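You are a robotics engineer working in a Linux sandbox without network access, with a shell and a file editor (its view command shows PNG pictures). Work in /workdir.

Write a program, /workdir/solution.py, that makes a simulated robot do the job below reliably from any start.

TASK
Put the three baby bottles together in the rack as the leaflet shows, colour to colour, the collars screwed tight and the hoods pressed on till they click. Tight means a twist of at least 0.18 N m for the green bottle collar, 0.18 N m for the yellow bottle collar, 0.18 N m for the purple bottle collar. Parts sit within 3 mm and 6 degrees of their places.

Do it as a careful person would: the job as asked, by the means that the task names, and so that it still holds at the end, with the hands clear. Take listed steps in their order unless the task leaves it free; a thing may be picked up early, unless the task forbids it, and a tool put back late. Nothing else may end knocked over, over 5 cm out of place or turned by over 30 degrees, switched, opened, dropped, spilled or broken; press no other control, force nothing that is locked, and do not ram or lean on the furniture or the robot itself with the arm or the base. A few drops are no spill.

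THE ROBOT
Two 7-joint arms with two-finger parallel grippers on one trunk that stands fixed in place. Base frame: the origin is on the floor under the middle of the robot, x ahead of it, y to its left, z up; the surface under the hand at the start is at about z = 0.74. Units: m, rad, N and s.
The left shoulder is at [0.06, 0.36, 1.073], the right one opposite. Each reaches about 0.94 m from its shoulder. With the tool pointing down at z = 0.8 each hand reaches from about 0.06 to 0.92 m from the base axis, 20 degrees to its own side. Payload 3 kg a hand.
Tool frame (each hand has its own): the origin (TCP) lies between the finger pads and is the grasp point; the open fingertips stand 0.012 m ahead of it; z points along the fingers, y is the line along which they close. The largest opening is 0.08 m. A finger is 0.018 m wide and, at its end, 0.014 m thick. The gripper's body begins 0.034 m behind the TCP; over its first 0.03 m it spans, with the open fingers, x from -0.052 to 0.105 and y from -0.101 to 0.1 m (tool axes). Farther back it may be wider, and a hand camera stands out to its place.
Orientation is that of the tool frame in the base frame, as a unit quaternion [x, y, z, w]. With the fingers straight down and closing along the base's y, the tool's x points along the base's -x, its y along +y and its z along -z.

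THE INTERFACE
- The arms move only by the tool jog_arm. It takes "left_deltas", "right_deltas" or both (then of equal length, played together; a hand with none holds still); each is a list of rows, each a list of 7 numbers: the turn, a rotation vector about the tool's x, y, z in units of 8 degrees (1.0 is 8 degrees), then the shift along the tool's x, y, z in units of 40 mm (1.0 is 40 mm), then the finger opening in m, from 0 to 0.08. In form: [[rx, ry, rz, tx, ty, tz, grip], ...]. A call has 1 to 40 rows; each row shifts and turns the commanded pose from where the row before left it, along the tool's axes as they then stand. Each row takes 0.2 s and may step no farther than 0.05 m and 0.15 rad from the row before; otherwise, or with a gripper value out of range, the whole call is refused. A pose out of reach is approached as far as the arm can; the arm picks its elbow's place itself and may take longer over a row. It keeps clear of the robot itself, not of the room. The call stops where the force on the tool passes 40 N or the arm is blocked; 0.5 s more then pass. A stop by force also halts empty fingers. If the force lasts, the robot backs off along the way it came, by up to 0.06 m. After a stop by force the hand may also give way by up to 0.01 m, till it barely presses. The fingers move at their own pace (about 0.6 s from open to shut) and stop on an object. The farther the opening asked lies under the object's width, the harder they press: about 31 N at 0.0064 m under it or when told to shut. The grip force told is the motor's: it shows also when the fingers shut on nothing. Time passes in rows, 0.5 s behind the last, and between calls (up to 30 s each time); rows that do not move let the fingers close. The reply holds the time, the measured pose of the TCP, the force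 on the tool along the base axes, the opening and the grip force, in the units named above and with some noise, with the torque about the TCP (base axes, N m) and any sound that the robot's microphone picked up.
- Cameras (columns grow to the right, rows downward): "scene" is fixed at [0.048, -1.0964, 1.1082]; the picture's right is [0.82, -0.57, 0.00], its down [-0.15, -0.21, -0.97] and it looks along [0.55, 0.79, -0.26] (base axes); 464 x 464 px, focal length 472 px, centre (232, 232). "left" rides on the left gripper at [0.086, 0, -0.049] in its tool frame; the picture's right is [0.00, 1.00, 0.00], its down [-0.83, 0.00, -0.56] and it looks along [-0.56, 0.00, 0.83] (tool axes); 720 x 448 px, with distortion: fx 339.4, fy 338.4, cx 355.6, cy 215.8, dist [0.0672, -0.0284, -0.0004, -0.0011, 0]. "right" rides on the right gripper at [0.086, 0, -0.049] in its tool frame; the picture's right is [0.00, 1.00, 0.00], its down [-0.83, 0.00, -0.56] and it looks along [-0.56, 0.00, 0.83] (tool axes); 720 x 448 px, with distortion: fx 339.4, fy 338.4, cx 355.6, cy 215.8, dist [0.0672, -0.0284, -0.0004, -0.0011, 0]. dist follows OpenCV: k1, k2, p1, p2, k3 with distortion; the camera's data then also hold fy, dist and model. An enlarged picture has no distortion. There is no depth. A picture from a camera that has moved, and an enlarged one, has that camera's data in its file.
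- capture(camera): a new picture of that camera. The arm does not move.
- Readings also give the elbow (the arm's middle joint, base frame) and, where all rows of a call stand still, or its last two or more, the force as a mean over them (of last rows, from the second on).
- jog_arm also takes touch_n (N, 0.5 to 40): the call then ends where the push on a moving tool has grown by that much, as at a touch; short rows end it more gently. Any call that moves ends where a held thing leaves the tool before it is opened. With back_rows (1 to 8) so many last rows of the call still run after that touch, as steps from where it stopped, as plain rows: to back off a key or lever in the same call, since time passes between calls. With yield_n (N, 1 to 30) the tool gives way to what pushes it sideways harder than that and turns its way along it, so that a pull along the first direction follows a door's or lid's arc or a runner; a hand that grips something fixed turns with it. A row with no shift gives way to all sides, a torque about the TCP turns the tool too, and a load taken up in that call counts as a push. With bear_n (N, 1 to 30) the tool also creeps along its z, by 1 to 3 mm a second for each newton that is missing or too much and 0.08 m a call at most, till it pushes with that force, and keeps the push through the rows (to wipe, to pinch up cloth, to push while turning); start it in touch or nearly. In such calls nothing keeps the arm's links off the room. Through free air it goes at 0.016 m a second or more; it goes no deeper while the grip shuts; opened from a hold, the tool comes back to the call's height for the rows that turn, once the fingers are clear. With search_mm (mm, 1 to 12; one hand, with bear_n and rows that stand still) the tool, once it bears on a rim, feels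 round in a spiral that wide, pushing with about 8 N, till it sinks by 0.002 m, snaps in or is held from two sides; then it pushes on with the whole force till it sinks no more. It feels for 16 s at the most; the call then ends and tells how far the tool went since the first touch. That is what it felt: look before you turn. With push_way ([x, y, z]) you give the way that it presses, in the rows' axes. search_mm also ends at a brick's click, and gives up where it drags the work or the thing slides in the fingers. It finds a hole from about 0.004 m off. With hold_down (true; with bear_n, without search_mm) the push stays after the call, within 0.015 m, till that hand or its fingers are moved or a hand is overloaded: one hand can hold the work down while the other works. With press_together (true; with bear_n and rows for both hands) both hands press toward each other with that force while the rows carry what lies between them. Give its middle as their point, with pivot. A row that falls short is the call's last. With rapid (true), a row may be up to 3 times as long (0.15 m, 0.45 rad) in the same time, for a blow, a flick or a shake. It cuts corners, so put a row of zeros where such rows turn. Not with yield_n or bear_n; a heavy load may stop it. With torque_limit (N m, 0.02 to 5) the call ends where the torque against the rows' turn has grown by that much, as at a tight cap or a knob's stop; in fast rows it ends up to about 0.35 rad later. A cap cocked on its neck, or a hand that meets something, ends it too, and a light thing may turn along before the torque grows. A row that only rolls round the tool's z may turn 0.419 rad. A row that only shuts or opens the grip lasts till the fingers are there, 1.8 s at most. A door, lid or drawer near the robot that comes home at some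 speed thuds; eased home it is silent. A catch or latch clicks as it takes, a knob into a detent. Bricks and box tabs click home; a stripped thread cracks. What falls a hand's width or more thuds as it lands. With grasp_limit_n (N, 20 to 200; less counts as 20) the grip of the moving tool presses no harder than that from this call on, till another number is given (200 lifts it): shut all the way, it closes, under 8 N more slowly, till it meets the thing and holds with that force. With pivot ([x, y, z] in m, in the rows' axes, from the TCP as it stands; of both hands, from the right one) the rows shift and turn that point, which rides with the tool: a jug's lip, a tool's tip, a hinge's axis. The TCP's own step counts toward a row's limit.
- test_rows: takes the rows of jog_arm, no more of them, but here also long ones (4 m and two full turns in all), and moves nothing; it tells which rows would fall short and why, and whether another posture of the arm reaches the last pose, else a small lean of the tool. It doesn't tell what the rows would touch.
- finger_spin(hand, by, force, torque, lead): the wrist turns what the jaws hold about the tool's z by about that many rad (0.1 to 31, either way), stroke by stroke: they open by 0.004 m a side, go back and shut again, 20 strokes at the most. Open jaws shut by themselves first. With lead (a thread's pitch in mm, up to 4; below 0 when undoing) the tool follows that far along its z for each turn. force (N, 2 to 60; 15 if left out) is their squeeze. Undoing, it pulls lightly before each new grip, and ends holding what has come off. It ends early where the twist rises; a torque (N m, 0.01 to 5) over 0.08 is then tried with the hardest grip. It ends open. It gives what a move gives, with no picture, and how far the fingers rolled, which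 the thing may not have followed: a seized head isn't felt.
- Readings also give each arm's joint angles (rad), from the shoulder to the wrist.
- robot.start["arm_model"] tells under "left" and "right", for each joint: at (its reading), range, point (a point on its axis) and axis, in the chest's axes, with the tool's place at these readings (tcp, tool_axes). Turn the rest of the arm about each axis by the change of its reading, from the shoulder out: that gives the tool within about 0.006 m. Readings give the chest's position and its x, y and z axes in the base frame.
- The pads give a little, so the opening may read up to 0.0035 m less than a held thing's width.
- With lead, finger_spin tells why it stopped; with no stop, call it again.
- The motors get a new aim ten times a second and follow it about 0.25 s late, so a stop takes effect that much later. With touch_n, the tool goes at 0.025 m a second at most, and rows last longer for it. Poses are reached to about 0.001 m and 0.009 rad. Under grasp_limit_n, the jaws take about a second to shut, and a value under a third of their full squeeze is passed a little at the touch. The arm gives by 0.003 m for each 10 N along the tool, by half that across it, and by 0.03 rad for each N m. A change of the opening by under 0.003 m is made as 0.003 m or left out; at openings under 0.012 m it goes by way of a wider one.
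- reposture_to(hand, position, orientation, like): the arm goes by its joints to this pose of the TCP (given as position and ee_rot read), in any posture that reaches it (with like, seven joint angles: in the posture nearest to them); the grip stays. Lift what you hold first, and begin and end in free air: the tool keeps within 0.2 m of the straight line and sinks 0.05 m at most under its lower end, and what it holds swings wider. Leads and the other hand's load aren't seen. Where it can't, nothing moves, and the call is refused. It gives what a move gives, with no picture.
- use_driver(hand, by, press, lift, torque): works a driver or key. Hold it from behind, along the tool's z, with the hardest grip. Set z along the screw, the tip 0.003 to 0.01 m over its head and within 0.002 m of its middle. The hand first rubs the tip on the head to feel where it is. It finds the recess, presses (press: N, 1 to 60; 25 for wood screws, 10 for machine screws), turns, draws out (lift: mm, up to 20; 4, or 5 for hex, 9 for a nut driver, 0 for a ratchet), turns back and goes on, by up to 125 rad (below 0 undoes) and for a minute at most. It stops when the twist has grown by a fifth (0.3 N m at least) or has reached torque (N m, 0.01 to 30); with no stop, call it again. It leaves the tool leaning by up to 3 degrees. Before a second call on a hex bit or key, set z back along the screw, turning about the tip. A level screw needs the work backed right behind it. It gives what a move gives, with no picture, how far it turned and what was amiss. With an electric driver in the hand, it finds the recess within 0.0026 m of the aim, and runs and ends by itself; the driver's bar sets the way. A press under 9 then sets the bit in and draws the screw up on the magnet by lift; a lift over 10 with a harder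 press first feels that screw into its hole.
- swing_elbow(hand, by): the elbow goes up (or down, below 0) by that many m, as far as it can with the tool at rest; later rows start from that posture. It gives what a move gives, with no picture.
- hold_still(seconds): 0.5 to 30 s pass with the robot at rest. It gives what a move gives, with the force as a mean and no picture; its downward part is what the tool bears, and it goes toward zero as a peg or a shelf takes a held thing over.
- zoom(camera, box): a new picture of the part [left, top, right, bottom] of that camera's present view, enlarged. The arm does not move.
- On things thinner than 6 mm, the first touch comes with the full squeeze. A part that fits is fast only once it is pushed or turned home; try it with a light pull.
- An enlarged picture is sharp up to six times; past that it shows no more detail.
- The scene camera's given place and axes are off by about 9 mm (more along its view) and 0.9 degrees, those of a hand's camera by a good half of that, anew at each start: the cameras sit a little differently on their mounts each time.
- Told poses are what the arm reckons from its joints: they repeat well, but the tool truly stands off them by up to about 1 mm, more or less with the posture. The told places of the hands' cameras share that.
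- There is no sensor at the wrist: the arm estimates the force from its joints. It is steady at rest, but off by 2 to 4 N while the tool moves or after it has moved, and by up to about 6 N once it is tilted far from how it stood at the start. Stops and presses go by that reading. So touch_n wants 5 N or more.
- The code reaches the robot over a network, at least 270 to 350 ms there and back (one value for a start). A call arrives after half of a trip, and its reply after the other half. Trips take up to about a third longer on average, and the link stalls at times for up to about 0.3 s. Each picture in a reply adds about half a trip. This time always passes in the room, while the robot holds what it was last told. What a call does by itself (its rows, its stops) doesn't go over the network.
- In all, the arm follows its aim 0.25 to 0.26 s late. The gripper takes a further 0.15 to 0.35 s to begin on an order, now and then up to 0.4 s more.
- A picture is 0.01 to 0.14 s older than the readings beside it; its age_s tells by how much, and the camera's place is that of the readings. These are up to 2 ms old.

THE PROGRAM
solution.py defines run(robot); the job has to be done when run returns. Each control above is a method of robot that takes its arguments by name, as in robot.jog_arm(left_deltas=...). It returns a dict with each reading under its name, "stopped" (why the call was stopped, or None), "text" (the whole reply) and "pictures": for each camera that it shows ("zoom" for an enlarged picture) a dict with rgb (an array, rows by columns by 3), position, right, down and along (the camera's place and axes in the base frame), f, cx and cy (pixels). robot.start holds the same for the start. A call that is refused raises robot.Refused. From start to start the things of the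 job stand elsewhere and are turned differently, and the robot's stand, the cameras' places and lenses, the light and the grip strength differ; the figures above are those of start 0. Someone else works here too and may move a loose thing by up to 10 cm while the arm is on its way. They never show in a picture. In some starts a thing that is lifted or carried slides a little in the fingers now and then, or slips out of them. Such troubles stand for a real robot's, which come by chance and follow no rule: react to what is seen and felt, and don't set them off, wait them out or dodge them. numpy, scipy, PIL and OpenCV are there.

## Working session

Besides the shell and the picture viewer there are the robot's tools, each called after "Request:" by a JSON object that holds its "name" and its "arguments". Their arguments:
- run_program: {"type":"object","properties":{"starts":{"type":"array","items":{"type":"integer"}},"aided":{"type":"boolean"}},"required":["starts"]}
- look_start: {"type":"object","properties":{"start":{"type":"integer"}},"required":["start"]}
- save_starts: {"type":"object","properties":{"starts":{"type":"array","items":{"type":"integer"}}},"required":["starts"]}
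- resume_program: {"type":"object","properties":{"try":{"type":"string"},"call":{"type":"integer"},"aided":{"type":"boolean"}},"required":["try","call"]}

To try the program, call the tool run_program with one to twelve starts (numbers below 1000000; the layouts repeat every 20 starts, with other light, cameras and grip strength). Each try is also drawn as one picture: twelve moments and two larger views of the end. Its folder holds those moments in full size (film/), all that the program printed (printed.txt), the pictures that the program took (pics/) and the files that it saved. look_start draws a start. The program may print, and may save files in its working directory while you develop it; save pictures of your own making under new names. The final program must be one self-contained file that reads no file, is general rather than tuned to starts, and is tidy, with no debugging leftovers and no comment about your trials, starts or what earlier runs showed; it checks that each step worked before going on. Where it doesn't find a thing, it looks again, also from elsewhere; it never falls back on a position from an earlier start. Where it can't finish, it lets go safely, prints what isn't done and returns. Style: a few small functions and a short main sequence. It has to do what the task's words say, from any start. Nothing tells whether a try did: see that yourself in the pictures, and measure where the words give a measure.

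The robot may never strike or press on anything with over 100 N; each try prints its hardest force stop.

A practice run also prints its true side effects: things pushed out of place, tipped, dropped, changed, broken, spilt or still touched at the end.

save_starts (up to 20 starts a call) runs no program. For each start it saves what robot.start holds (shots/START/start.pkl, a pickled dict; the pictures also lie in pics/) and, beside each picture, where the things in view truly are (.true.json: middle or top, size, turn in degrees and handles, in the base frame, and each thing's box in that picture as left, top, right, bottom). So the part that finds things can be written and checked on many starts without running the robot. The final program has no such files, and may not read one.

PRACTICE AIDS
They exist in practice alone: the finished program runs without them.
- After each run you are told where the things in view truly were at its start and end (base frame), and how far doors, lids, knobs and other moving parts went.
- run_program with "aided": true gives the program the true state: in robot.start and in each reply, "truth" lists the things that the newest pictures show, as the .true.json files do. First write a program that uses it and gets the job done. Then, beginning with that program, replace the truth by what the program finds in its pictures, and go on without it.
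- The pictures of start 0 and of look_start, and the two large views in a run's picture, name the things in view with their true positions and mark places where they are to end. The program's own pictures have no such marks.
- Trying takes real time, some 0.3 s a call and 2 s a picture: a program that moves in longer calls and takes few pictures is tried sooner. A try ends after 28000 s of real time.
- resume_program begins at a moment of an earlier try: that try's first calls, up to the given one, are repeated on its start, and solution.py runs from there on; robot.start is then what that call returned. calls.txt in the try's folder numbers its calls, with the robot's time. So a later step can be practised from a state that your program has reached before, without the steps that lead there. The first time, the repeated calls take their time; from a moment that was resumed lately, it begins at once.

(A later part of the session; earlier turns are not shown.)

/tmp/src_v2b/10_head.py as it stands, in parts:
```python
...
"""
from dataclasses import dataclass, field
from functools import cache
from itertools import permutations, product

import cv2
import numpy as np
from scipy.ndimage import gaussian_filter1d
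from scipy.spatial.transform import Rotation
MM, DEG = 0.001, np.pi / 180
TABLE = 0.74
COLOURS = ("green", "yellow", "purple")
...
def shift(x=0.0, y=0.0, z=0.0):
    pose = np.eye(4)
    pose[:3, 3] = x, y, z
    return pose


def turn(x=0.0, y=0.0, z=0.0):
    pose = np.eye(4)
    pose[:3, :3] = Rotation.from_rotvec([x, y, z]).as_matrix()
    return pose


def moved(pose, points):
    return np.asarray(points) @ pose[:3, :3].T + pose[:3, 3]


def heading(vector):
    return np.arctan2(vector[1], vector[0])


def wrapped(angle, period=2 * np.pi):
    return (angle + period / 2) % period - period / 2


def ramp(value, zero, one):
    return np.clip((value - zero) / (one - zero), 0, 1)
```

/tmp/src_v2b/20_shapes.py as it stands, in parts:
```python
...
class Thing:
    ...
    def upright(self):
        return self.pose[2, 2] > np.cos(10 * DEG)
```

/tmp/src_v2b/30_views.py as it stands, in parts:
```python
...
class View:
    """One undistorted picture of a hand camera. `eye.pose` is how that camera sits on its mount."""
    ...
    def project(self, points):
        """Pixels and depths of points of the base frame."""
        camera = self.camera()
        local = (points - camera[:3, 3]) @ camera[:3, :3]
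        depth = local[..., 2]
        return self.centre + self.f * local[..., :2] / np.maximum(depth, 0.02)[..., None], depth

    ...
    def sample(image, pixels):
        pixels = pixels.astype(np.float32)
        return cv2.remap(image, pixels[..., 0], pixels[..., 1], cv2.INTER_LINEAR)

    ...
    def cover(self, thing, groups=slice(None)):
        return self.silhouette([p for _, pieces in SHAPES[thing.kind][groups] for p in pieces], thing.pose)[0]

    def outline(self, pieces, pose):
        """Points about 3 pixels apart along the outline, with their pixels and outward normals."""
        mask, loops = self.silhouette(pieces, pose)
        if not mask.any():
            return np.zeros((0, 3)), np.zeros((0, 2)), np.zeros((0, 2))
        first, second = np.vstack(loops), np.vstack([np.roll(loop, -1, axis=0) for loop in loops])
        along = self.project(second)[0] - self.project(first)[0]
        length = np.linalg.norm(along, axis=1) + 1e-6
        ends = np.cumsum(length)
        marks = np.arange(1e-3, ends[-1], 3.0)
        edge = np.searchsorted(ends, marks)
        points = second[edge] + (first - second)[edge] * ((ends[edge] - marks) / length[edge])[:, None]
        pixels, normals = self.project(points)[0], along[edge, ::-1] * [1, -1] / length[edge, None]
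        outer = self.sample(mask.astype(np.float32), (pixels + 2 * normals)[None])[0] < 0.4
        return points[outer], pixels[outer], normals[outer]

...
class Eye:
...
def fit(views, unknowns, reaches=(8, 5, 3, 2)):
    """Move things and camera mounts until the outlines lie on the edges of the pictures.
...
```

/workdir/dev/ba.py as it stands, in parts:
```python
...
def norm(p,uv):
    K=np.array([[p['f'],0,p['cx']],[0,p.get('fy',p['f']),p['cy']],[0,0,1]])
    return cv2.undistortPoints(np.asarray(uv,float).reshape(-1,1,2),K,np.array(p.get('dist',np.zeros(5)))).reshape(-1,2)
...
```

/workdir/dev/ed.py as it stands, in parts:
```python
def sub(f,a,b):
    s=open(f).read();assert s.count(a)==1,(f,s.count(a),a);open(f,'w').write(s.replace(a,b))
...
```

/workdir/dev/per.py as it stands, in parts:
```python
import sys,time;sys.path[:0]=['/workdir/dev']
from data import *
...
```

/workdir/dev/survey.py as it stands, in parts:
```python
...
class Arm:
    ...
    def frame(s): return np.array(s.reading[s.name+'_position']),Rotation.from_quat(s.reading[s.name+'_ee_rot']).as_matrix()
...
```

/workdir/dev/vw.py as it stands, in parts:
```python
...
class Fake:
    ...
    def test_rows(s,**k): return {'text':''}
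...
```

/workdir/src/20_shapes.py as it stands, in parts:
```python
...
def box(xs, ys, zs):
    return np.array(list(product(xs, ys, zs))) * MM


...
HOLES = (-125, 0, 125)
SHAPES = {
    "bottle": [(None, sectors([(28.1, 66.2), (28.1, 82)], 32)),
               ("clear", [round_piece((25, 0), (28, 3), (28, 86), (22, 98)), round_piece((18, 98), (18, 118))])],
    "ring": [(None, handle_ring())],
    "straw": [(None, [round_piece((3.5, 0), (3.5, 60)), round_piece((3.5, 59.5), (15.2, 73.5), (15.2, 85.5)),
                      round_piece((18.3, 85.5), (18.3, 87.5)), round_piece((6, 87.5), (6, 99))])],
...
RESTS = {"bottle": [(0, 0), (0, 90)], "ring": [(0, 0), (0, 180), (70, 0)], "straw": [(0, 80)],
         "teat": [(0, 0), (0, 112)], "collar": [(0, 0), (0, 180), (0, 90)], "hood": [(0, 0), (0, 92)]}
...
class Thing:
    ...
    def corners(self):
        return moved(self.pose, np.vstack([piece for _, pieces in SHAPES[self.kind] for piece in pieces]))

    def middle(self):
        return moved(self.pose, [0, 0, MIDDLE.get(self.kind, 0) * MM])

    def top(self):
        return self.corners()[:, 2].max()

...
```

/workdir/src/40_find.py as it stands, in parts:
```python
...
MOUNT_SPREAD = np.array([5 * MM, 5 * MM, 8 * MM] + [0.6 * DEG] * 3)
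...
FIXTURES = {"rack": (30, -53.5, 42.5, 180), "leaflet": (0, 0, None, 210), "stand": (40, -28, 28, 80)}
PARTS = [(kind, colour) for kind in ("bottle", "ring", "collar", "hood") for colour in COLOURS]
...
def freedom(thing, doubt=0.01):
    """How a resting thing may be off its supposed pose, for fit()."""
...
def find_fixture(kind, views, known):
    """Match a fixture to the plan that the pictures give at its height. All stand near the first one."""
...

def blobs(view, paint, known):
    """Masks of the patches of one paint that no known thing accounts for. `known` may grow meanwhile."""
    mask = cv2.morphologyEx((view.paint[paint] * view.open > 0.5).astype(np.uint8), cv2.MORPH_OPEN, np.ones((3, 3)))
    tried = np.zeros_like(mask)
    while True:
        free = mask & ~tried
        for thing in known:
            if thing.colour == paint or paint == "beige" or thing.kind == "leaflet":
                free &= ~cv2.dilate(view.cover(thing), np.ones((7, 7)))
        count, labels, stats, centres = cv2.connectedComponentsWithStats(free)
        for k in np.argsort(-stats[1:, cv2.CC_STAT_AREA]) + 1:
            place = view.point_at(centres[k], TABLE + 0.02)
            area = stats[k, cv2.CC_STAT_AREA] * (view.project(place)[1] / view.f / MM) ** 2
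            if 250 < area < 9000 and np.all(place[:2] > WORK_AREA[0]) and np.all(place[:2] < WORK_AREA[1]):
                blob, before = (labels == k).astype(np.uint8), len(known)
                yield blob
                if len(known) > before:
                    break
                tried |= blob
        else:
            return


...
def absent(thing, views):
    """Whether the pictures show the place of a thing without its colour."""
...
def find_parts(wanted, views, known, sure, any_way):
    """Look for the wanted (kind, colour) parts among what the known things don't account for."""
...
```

```bash
cd /workdir; python - <<'E'
import sys;sys.path[:0]=['dev']
from ed import *
f='src/10_head.py'
sub(f,'''from dataclasses import dataclass, field
from functools import cache
from itertools import permutations, product
''','''import heapq
from collections import Counter
from contextlib import suppress
from dataclasses import dataclass, field, replace
from functools import cache
from itertools import islice, permutations, product
''')
sub(f,'import gaussian_filter1d','import gaussian_filter1d, maximum_filter1d')
f='src/30_views.py'
sub(f,'''    def outline(self''','''    def hide(self, thing):
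        self.open[cv2.dilate(self.cover(thing), np.ones((9, 9))) > 0] = 0

    def outline(self''')
E
cat > src/50_arm.py <<'E'


# ---------------------------------------------------------------- the arms
# A stance is (x, y, z, yaw, tilt, bank) of the tool. With the angles at 0 the fingers point down and the
# camera is on the robot's side. Tilt swings the fingers away from the camera; bank lifts one of them.

UP = np.array([0, 0, 1.0, 0, 0, 0])
HIGH = TABLE + 0.38  # above everything on the table
WIDE_OPEN = 0.08


class Trouble(Exception):
    """A step didn't work as it should."""


class Dropped(Trouble):
    """A held part left the fingers."""


def stance_at(place, yaw, tilt=0.0):
    return np.array([*place, yaw, tilt, 0])


def tool_pose(stance):
    pose = shift(*stance[:3])
    pose[:3, :3] = Rotation.from_euler("ZXY", [stance[3], stance[5], np.pi - stance[4]]).as_matrix()
    return pose


def stance_of(tool, near_yaw=0.0):
    yaw = near_yaw + wrapped(heading(tool[:3, 1]) - np.pi / 2 - near_yaw)
    return np.array([*tool[:3, 3], yaw, np.arctan2(-tool[2, 0], -tool[2, 2]), np.arcsin(tool[2, 1])])


class Arm:
    def __init__(self, robot, name):
        self.robot, self.name, self.side = robot, name, 1 if name == "left" else -1
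        model = robot.start["arm_model"][name]
        self.shoulder, self.roll_range = np.add(robot.start["chest position"], model["point"][0]), model["range"][6]
        self.home = stance_at((0.36, self.side * 0.58, HIGH), 0)
        self.reply, self.opening, self.eye = robot.start, WIDE_OPEN, Eye()
        self.hold, self.clicked = None, False

    def read(self, what):
        return np.array(self.reply[f"{self.name}_{what}"])

    def grips(self):
        return self.read("gripper_width") > 0.003 and self.read("gripper_force") > 1.5

    def tool(self):
        return shift(*self.read("position")) @ turn(*Rotation.from_quat(self.read("ee_rot")).as_rotvec())

    def stance(self):
        tool = self.tool()
        return stance_of(tool, heading(tool[:3, 3] - self.shoulder) + self.side * self.read("joint angles")[6])

    def yaw_range(self, position):
        """Between which yaws the wrist can roll with the tool at a position."""
        rolls = np.sort(self.side * np.array(self.roll_range)) + [0.2, -0.2]
        return heading(position[:3] - self.shoulder) + rolls

    def strain(self, stance):
        """How awkward a stance is by the arm's stretch and sweep and the wrist's roll and bend; infinite out of reach."""
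        tool = tool_pose(stance)
        flange = moved(tool, [0, 0, -0.207]) - self.shoulder
        across = flange - flange @ tool[:3, 2] * tool[:3, 2]
        wrist = flange - 0.088 * across / np.linalg.norm(across)
        span, bearing = np.linalg.norm(wrist), heading(flange)
        low, high = self.yaw_range(flange + self.shoulder)
        if not (0.2 < span < 0.715 and low < stance[3] < high):
            return np.inf
        forearm = np.arccos((span ** 2 + 0.0476) / (0.786 * span)) - np.arcsin(wrist[2] / span) + 12 * DEG
        bend = np.arctan2(-tool[2, 2], tool[:2, 2] @ [np.cos(bearing), np.sin(bearing)]) - forearm
        return (30 * max(0, span - 0.69, 0.225 - span) + 2 * max(0, -self.side * bearing - 0.7)
                + 0.15 * abs(stance[3] - bearing) + 8 * max(0, -18 * DEG - bend))

    def rows(self, stances, step, spin):
        tool, last, rows = self.tool(), self.stance(), []
        for goal in stances:
            change = goal - last
            count = int(np.ceil(max(np.linalg.norm(change[:3]) / step, np.linalg.norm(change[3:]) / spin, 1)))
            for share in np.arange(1, count + 1) / count:
                after = tool_pose(last + share * change)
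                row = np.linalg.inv(tool) @ after
                rows.append([*Rotation.from_matrix(row[:3, :3]).as_rotvec() / (8 * DEG), *row[:3, 3] / 0.04])
                tool = after
            last = goal
        return rows

    def deltas(self, rows):
        return {f"{self.name}_deltas": [[*map(float, row), float(self.opening)] for row in rows]}

    def reaches(self, *stances):
        return "fall short" not in self.robot.test_rows(**self.deltas(self.rows(stances, 0.2, 0.6)[:40]))["text"]

    def jog(self, rows, **options):
        """Play rows; tells whether they ran to their end."""
        for first in range(0, len(rows), 40):
            self.reply = self.robot.jog_arm(**self.deltas(rows[first:first + 40]), **options)
            self.clicked |= "snap" in self.reply["text"]
            if self.hold:
                self.hold.part.pose = self.tool() @ self.hold.grip
                if not self.grips():
                    raise Dropped(f"the {self.hold.part} left the fingers")
            if self.reply["stopped"]:
                return False
        return True

    def move(self, *stances):
        """Go through stances in free air."""
        for _ in range(3):
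            if not self.jog(self.rows(stances, 0.048, 0.125)):
                raise Trouble(f"the {self.name} arm was stopped: {self.reply['stopped']}")
            error = self.stance() - stances[-1]
            if np.linalg.norm(error[:3]) < 3 * MM and np.linalg.norm(error[3:]) < DEG:
                return
            stances = stances[-1:]
        raise Trouble(f"the {self.name} arm fell short")

    def slide(self, steps, **options):
        """Shift the tool by some short vectors of the base frame, one to a row."""
        return self.jog([[0, 0, 0, *step / 0.04] for step in steps @ self.tool()[:3, :3]], **options)

    def nudge(self, vector, step=0.02, **options):
        count = int(np.ceil(max(np.linalg.norm(vector) / step, 1)))
        return self.slide(np.tile(vector, (count, 1)) / count, **options)

    def roll(self, angle, step=0.4, **options):
        """Turn the tool about its own axis, clockwise as seen from above."""
        count = int(np.ceil(max(abs(angle) / step, 1)))
        return self.jog([[0, 0, angle / count / (8 * DEG), 0, 0, 0]] * count, **options)

    def wait(self, rows=1, **options):
        return self.jog([[0] * 6] * rows, **options)

    def ease_off(self):
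        """Rise until the tool no longer pushes down."""
        for _ in range(5):
            push = self.read("ft_force")[2]
            if push > 4:
                self.nudge([0, 0, push / 2800])

    def shut(self, opening=0.0, squeeze=200):
        """Close the jaws; tells how wide they stay on something, in mm."""
        self.opening = opening
        self.wait(grasp_limit_n=squeeze)
        return self.grips() * float(self.read("gripper_width")) / MM

    def open(self, opening):
        self.hold, self.opening = None, opening
        self.wait()

    def let_go(self, opening):
        """Open the jaws and draw them away, first along the fingers."""
        with suppress(Dropped):
            self.ease_off()
        self.open(opening)
        self.slide(np.array([-0.014 * self.tool()[:3, 2]] * 2 + [[0, 0, 0.014]] * 2))

    def look(self):
        picture = self.robot.capture(camera=self.name)["pictures"][self.name]
        return View(picture, self.eye, self.tool(), float(self.read("gripper_width")))
E
cat > src/60_plan.py <<'E'


# ---------------------------------------------------------------- ways to hold a part

@dataclass
class Handling:
    """In mm and N: where the pads take a part and how it goes on, by heights above the bottle's foot."""
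    pads: float           # height of the pads' middle on the part
    widths: tuple         # between which the jaws stop on it
    openings: tuple       # of the jaws as they come and go: roomy, and narrow
    lead: float           # height on the part of the rim that has to find its way
    entry: float          # the part's foot when that rim arrives
    seat: float           # the part's foot when it is in place
    leeway: float = 3     # by how much the hand may stop short of that
    sway: float = 0       # radius of the circles that help it past an edge
    closing: float = 0    # the opening asked to hold it
    squeeze: float = 200
    soft: bool = False


HANDLING = {"bottle": Handling(109, (32, 39), (60, 46), 0, 22, 0),
            "ring": Handling(47, (48, 53), (72, 61), 44, 74, 54),
            "straw": Handling(89.5, (9, 13), (48, 24), 73, 50, 32.5),
            "teat": Handling(13, (20, 30), (52, 44), 0, 131, 120, leeway=6, sway=1.5, closing=22, soft=True),
            "collar": Handling(14, (40, 49), (66, 56), 0, 122, 111, leeway=1.3, sway=1.5),
            "hood": Handling(22, (40, 49), (66, 56), 0, 124, 116, squeeze=20, soft=True)}
ORDER = list(HANDLING)
HOVER = 0.06
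MOST_TILT, MOST_BANK = 55 * DEG, 20 * DEG


@dataclass(eq=False)
class Hold:
    """The jaws on a part, and a stance in which an arm might take or leave it so."""
    cost: float
    grip: np.ndarray      # the part's pose in the tool frame
    opening: float
    widths: tuple
    fits: bool            # whether the part can go onto a bottle in this hold
    part: Thing = None
    arm: Arm = None
    stance: np.ndarray = None
    sight: tuple = None   # how the camera saw the part when the jaws had shut

    def __lt__(self, other):
        return self.cost < other.cost


@cache
def hand_points(opening):
    """Points on the faces of the hand that look along the fingers."""
    half = opening / 2 / MM
    faces = [(-9, 9, half + 14, 12), (-10, 10, half + 19, -2), (-11, 11, half + 27, -16), (-19, 19, 101, -34),
             (-52, -30, 17, -45), (75, 110, 13, -49), (30, 75, 6, -68), (-45, 45, 100, -108), (-80, 80, 80, -170)]
    return np.vstack([box(np.linspace(x0, x1, int((x1 - x0) / cell) + 2), np.linspace(-y, y, int(2 * y / cell) + 2), (z,))
                      for x0, x1, y, z in faces for cell in [6 if z > -60 else 20]])


def upright_tilt(grip):
    """The tilt of the tool at which a held part stands upright."""
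    return np.arctan2(-grip[0, 2], -grip[2, 2])


def lowered(kind, grip, tilt, spot=(0, 0), yaw=0.0):
    """The stance in which a held part touches the table at a spot."""
    held = Thing(kind, None, tool_pose(stance_at((0, 0, 0), yaw, tilt)) @ grip)
    return stance_at((*(spot - held.middle()[:2]), TABLE - held.corners()[:, 2].min()), yaw, tilt)


def put_down_tilts(kind, grip):
    """The tool's tilt at which a held part rests on the table the usual way, and the nearest that the hand has room for."""
    ideal = min((wrapped(upright_tilt(grip) + sign * RESTS[kind][0][1] * DEG) for sign in (-1, 1)), key=abs)
    for tilt in np.linspace(np.clip(ideal, -MOST_TILT, MOST_TILT), 0, 15):
        if moved(tool_pose(lowered(kind, grip, tilt)), hand_points(0.02))[:, 2].min() > TABLE + 2.5 * MM:
            break
    return ideal, tilt


def pad_places(kind, slant):
    """Where the pads can take a part with the fingers at a slant to its axis.

    Each is the point between them on the part, how far out along the fingers that lies, the turns about
    the axis that will do, the openings and widths, a cost, and whether the part can be fitted so."""
    handling, spins, angle = HANDLING[kind], np.arange(0, 360, 7.5), slant * DEG
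    sizes = handling.openings, handling.widths
    if kind == "straw":
        if abs(slant) < 85:
            knob = handling.pads + 12 * np.cos(angle) + 9 * abs(np.sin(angle))
            yield (0, 0, knob), 0, spins, *sizes, abs(slant - 40) * DEG, abs(slant) <= 50
        for height in (44, 30, 16) if abs(slant) >= 60 else ():
            yield (0, 0, height), 9, spins, (36, 18), (4, 8), 1.5 - height / 88, False
    elif kind == "ring":
        for skew in (0, -15, 15, -30, 30) if abs(slant) <= 45 else ():
            yield (0, 0, handling.pads), 3, (skew, skew + 180), *sizes, abs(skew) / 30, slant == 0
        for side, spin in product((-1, 1), (-90, 90)) if abs(slant) >= 60 else ():
            yield (side * 49, -6 * np.sign(spin * slant), 22), 3, (spin,), (24, 18), (3.5, 9), 0, False
    elif kind != "bottle" or abs(slant) <= 95:
        yield (0, 0, handling.pads), 3, spins, *sizes, 0.2 * (slant != 0), slant == 0
        if abs(slant) > 45:
            yield (0, 0, handling.pads), 8, spins, *sizes, 0.8, False


@cache
def holds_on(kind):
    """All ways to hold a kind of part, and for each the tool's pose in the part's frame."""
    holds = []
    for slant in range(-180, 180, 5):
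        for point, depth, spins, openings, widths, cost, fits in pad_places(kind, slant):
            grips = [shift(z=depth * MM) @ turn(y=slant * DEG - np.pi) @ turn(z=-spin * DEG) @ shift(*np.multiply(point, -MM))
                     for spin in spins]
            ideal, tilt = put_down_tilts(kind, grips[0])
            cost += 0.3 * abs(tilt) + ((ideal - tilt) / (30 * DEG)) ** 2
            holds += [Hold(cost + extra, grip, opening * MM, widths, fits)
                      for grip in grips for opening, extra in zip(openings, (0, 0.4))]
    return holds, np.linalg.inv([hold.grip for hold in holds])


# ---------------------------------------------------------------- room for the hand

MARGINS = np.array([3, 6, 10, 16, 25]) * MM


class Relief:
    """Height map of some things on the table, widened by each of the MARGINS."""
    CELL, CORNER, SIZE = 2.5 * MM, np.array([-0.05, -1.2]), (560, 960)

    def __init__(self, things):
        self.top = np.zeros(self.SIZE, np.float32)
        pieces = [moved(thing.pose, piece) for thing in things for _, group in SHAPES[thing.kind] for piece in group]
        for piece in sorted(pieces, key=lambda piece: piece[:, 2].max()):
            outline = cv2.convexHull(np.column_stack(self.cells(piece)[::-1]))
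            cv2.fillConvexPoly(self.top, outline, float(piece[:, 2].max()))
        sizes = 2 * np.round(MARGINS / self.CELL).astype(int) + 1
        self.widened = [np.maximum(TABLE + 2 * MM, min(margin, 8 * MM) +
                                   cv2.dilate(self.top, cv2.getStructuringElement(cv2.MORPH_ELLIPSE, (size, size))))
                        for margin, size in zip(MARGINS, sizes)]

    def cells(self, points):
        cells = np.round((points[:, :2] - self.CORNER) / self.CELL)
        return tuple(np.clip(cells, 0, np.subtract(self.SIZE, 1)).astype(np.int32).T)

    def depth(self, points):
        """How deep points dip into the widest relief; below 0 if they are clear of it."""
        return np.max(self.widened[-1][self.cells(points)] - points[:, 2])

    def clearance(self, stance, opening):
        """The widest margin that the hand keeps at a stance, and on its way straight down to it."""
        points = moved(tool_pose(stance), hand_points(opening))
        cells = self.cells(points)
        return next((margin for margin, top in zip(MARGINS[::-1], self.widened[::-1]) if np.all(top[cells] < points[:, 2])), 0)


def ranked(holds, relief):
    """Those of some holds that their arm reaches clear of the relief, the best first."""
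    rated = []
    for hold in sorted(holds):
        while rated and rated[0].cost < hold.cost + 0.2 + 8 * MM / MARGINS[-1]:
            yield heapq.heappop(rated)
        clearance = relief.clearance(hold.stance, hold.opening)
        for turns in (-1, 0, 1) if clearance else ():
            stance = np.array([*hold.stance[:3], wrapped(hold.stance[3]) + 2 * np.pi * turns, *hold.stance[4:]])
            strain = hold.arm.strain(stance)
            if strain < np.inf and hold.arm.strain(stance + UP * HOVER) < np.inf:
                heapq.heappush(rated, replace(hold, cost=hold.cost + strain + 8 * MM / clearance, stance=stance))
    yield from sorted(rated)


def grasps(arm, part, relief, to_fit=False, tried=()):
    """The holds in which an arm can take a part, the best first. Those like a tool pose already tried come late."""
    holds, tools = holds_on(part.kind)
    tools = part.pose @ tools
    costs = 0.5 * np.arccos(np.clip(-tools[:, 2, 2], -1, 1)) + 3 * abs(tools[:, 2, 1])
    for old in tried:
        alike = (tools[:, :3, 1] @ old[:3, 1]) ** 2 + ramp(tools[:, :3, 2] @ old[:3, 2], np.cos(20 * DEG), 1)
        costs += 0.7 * alike * (np.linalg.norm(tools[:, :3, 3] - old[:3, 3], axis=1) < 0.012)
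    possible = (-tools[:, 2, 2] > np.cos(MOST_TILT + DEG)) & (abs(tools[:, 2, 1]) < np.sin(MOST_BANK))
    return ranked([replace(holds[k], cost=holds[k].cost + costs[k], part=part, arm=arm, stance=stance_of(tools[k]))
                   for k in np.flatnonzero(possible) if (holds[k].fits and not part.askew) or not to_fit], relief)


def in_reach(holds):
    """Of the first few holds, those whose stance the robot finds no fault with."""
    return (hold for hold in islice(holds, 12) if hold.arm.reaches(hold.stance + UP * 2 * HOVER, hold.stance))
E
cat > src/70_job.py <<'E'


# ---------------------------------------------------------------- the table and what is on it

class Bench:
    """What is known about the table, and the moves that depend on it."""

    def __init__(self, robot):
        self.arms = [Arm(robot, name) for name in ("left", "right")]
        self.fitter = self.rack = self.safe_area = None
        self.fixtures, self.loose, self.seats, self.tight = [], [], {}, set()
        self.stacks = {colour: [] for colour in COLOURS}
        self.tried = []        # tool poses at which the present part has been taken or missed
        self.last_seen = None  # where a part has just gone missing
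        self.sweeps = 0        # searches of the whole table that were in vain

    def parts(self):
        return self.loose + [part for stack in self.stacks.values() for part in stack]

    def things(self):
        return self.fixtures + self.parts()

    def missing(self):
        return list((Counter(PARTS) - Counter((part.kind, part.colour) for part in self.parts())).elements())

    def progress(self, colour):
        """How many steps are done on a bottle; screwing the collar counts as half a step."""
        return len(self.stacks[colour]) - 0.5 * (len(self.stacks[colour]) == 5 and colour not in self.tight)

    def lose(self, part):
        self.loose.remove(part)
        self.last_seen = part.middle()[:2]

    def under(self, part):
        """The colour of the place in the rack that a part is over, if any."""
        return next((colour for colour, seat in self.seats.items()
                     if np.linalg.norm((part.middle() - seat[:3, 3])[:2]) < 0.015), None)

    def move_seat(self, colour, change):
        self.seats[colour] = change @ self.seats[colour]
        for part in self.stacks[colour]:
            part.pose = change @ part.pose

    def relief(self, without):
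        """The relief without one part, and without the bottle that it is over."""
        left_out = [without] + self.stacks.get(self.under(without), [])
        return Relief([thing for thing in self.things() if thing not in left_out])

    def finished_bottles(self):
        """The room that the bottles will take up in the rack."""
        return [Thing(kind, colour, seat @ shift(z=HANDLING[kind].seat * MM) @ turn(z=np.pi / 2))
                for colour, seat in self.seats.items() for kind in ("bottle", "ring", "hood")]

    def park(self, but=None):
        for arm in self.arms:
            if arm is not but and np.linalg.norm(arm.stance() - arm.home) > 0.05:
                self.travel(arm, arm.home)

    def travel(self, arm, goal):
        """Go to a stance over the top of everything on the way, with the other arm out of the way."""
        if goal is not arm.home:
            self.park(but=arm)
        start, points, load = arm.stance(), hand_points(WIDE_OPEN), arm.hold and arm.hold.part
        if load:
            points = np.vstack([points, Thing(load.kind, None, arm.hold.grip).corners()])
        relief = Relief([thing for thing in self.things() if thing is not load])
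        floor = max([TABLE] + [part.top() for part in self.loose if not load])
        path = np.linspace(start, goal, 3 * int(np.linalg.norm((goal - start) * [1, 1, 0, 0.1, 0.1, 0.1]) / 0.042) + 4)
        hands = [moved(tool_pose(stance), points) for stance in path]
        rises = [max(0, relief.depth(hand) + 0.012, floor - hand[:, 2].min() + 0.012) for hand in hands]
        heights = maximum_filter1d(path[:, 2] + rises, 7)
        path[:, 2] = np.minimum(np.maximum.accumulate(heights), np.maximum.accumulate(heights[::-1])[::-1])
        arm.move(*path[::3], goal)

    def look_from_above(self, arm, place, yaw):
        stance = stance_at((place[0] - 0.1 * np.cos(yaw), place[1] - 0.1 * np.sin(yaw), HIGH), yaw, -15 * DEG)
        for _ in range(12):
            stance[3] = np.clip(stance[3], *arm.yaw_range(stance) + [0.3, -0.3])
            if arm.strain(stance) > 0.4:
                stance[:2] += 0.15 * (arm.shoulder[:2] + [0.45, 0] - stance[:2])
        if not arm.hold:
            arm.opening = min(arm.opening, WIDE_OPEN)
        self.travel(arm, stance)
        if not arm.hold and arm.opening < WIDE_OPEN:
            arm.open(WIDE_OPEN)
        view = arm.look()
        if arm.hold:
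            view.hide(arm.hold.part)
        return view

    def look_round(self, arm, place):
        """Three pictures of a place from above, from new sides after each search in vain."""
        ahead = heading(place[:2] - arm.shoulder[:2]) + wrapped(self.sweeps * 25 * DEG, 70 * DEG)
        return [self.look_from_above(arm, place, ahead + angle * DEG) for angle in (70, 0, -70)]

    def fit_all(self, views, reaches, doubt=0.01):
        """Find how the cameras sit on their mounts, along with the places of all that they show."""
        unknowns = {thing: freedom(thing, doubt) for thing in self.things() if thing.kind != "leaflet"}
        fit(views, {**unknowns, **{view.eye: (None, MOUNT_SPREAD) for view in views}}, reaches)

    def find_rack(self, views):
        for spread in (0, 0.3, 0.55):
            for arm in self.arms:
                views.append(self.look_from_above(arm, (0.6, arm.side * (0.08 + spread)), 0))
            rack, score = find_fixture("rack", views, [])
            if score > 0.4:
                return rack
        raise Trouble("the rack is nowhere to be seen")

    def survey(self):
        """Find the rack, the other fixtures and the parts."""
        for arm in self.arms:
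            arm.move(arm.stance() + UP * max(0, HIGH - arm.stance()[2]))
        views = []
        centre = self.find_rack(views).middle()
        self.fitter = min(self.arms, key=lambda arm: np.linalg.norm(arm.shoulder - centre))
        for arm in sorted(self.arms, key=lambda arm: arm is self.fitter):
            for ahead, aside, yaw in ((-0.03, 0.36, 0), (0.1, 0.36, -80), (0.05, 0.33, 70)):
                views.append(self.look_from_above(arm, centre[:2] + [ahead, arm.side * aside], arm.side * yaw * DEG))
        self.take_stock(views)
        if self.missing():
            self.search(lambda: not self.missing())
        self.safe_area = cv2.convexHull(np.float32([thing.middle()[:2] for thing in self.things()]))

    def take_stock(self, views):
        for kind in FIXTURES:
            fixture, score = find_fixture(kind, views, self.fixtures)
            if score > 0.3 or kind == "rack":
                self.fixtures.append(fixture)
        self.rack = self.fixtures[0]
        for sure, any_way in ((0.75, False), (0.7, False), (0.7, True)):
            self.fit_all(views, (8, 5, 3))
            for arm in self.arms:
                arm.eye.blur = 17
            self.loose += find_parts(self.missing(), views, self.things(), sure, any_way)
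        self.fit_all(views, (3, 2))

    def study_rack(self):
        """From close above the rack, refine the fitter's camera and tell each hole's colour by its tag."""
        arm, views, centre = self.fitter, [], self.rack.middle()
        low, high = arm.yaw_range(centre)
        for yaw in np.linspace(low + 0.15, high - 0.15, 4):
            self.travel(arm, stance_at((*centre[:2], TABLE + 0.2), yaw))
            views.append(arm.look())

        def tag_score(choice):
            tags = moved(choice[0], box((-43,), HOLES, (30,)))
            return sum(view.sample(view.paint[colour] * view.open, view.project(tag[None, None])[0]).item()
                       for view in views for tag, colour in zip(tags, choice[1]))

        self.rack.pose, colours = max(product(either_way(self.rack), permutations(COLOURS)), key=tag_score)
        if tag_score((self.rack.pose, colours)) < 4:
            raise Trouble("the rack's tags can't be read")
        self.fit_all(views, (8, 4, 2), doubt=2 * MM)
        arm.eye.blur = 9
        self.seats = {colour: self.rack.pose @ shift(0, y * MM, 8 * MM) for colour, y in zip(colours, HOLES)}

    def follow_rack(self):
        """Look for the rack again, in case it has been moved with all that is in it."""
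        rack, score = find_fixture("rack", self.look_round(self.fitter, self.rack.middle()), [])
        pose = max(either_way(rack), key=lambda pose: pose[:3, 0] @ self.rack.pose[:3, 0])
        if score > 0.3 and np.abs(rack.corners().mean(axis=0) - self.rack.corners().mean(axis=0)).max() > 4 * MM:
            for colour in COLOURS:
                self.move_seat(colour, pose @ np.linalg.inv(self.rack.pose))
            self.rack.pose = pose

    def review(self, views, sure=0.8, any_way=False):
        """Follow up parts that are missing or have been moved."""
        gone = [part for part in self.loose if absent(part, views)]
        wanted = self.missing() + [(part.kind, part.colour) for part in (gone if any_way else self.loose)]
        for new in find_parts(wanted, views, [thing for thing in self.things() if thing not in gone], sure, any_way):
            twins = [part for part in self.loose if (part.kind, part.colour) == (new.kind, new.colour)
                     and np.linalg.norm(part.middle() - new.middle()) < 0.14]
            if (new.kind, new.colour) in self.missing():
                self.loose.append(new)
            elif twins:
                twin = min(twins, key=lambda part: (part not in gone, np.linalg.norm(part.middle() - new.middle())))
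                twin.pose, twin.askew = new.pose, new.askew

    def search(self, found):
        """Look for missing parts from above until found(): where one was last seen, then all over the table."""
        centre = self.rack.middle()[:2]
        places = [] if self.last_seen is None else [self.last_seen]
        places += sorted((centre + offset for offset in ((-0.15, 0), (-0.1, -0.45), (0.15, -0.4), (0.15, 0.4), (-0.1, 0.4))),
                         key=lambda place: np.linalg.norm(place - (places + [centre])[0]))
        for place in places:
            arm = min(self.arms, key=lambda arm: np.linalg.norm(arm.shoulder[:2] - place) - 0.15 * (arm is self.fitter))
            self.review(self.look_round(arm, place), max(0.55, 0.72 - 0.09 * self.sweeps), any_way=True)
            if found():
                self.last_seen, self.sweeps = None, 0
                return
        self.sweeps += 1
E
python - <<'E'
import sys;sys.path[:0]=['/workdir/dev']
from ed import *
sub('/workdir/src/70_job.py','''        if not arm.hold:
            arm.opening = min(arm.opening, WIDE_OPEN)
''','')
sub('/workdir/src/40_find.py','''def blobs(''','''def either_way(rack):
    """The two poses of the rack that have the same outline."""
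    return rack.pose, rack.pose @ shift(-11 * MM) @ turn(z=np.pi)


def blobs(''')
E
```

```text
(no output)
```

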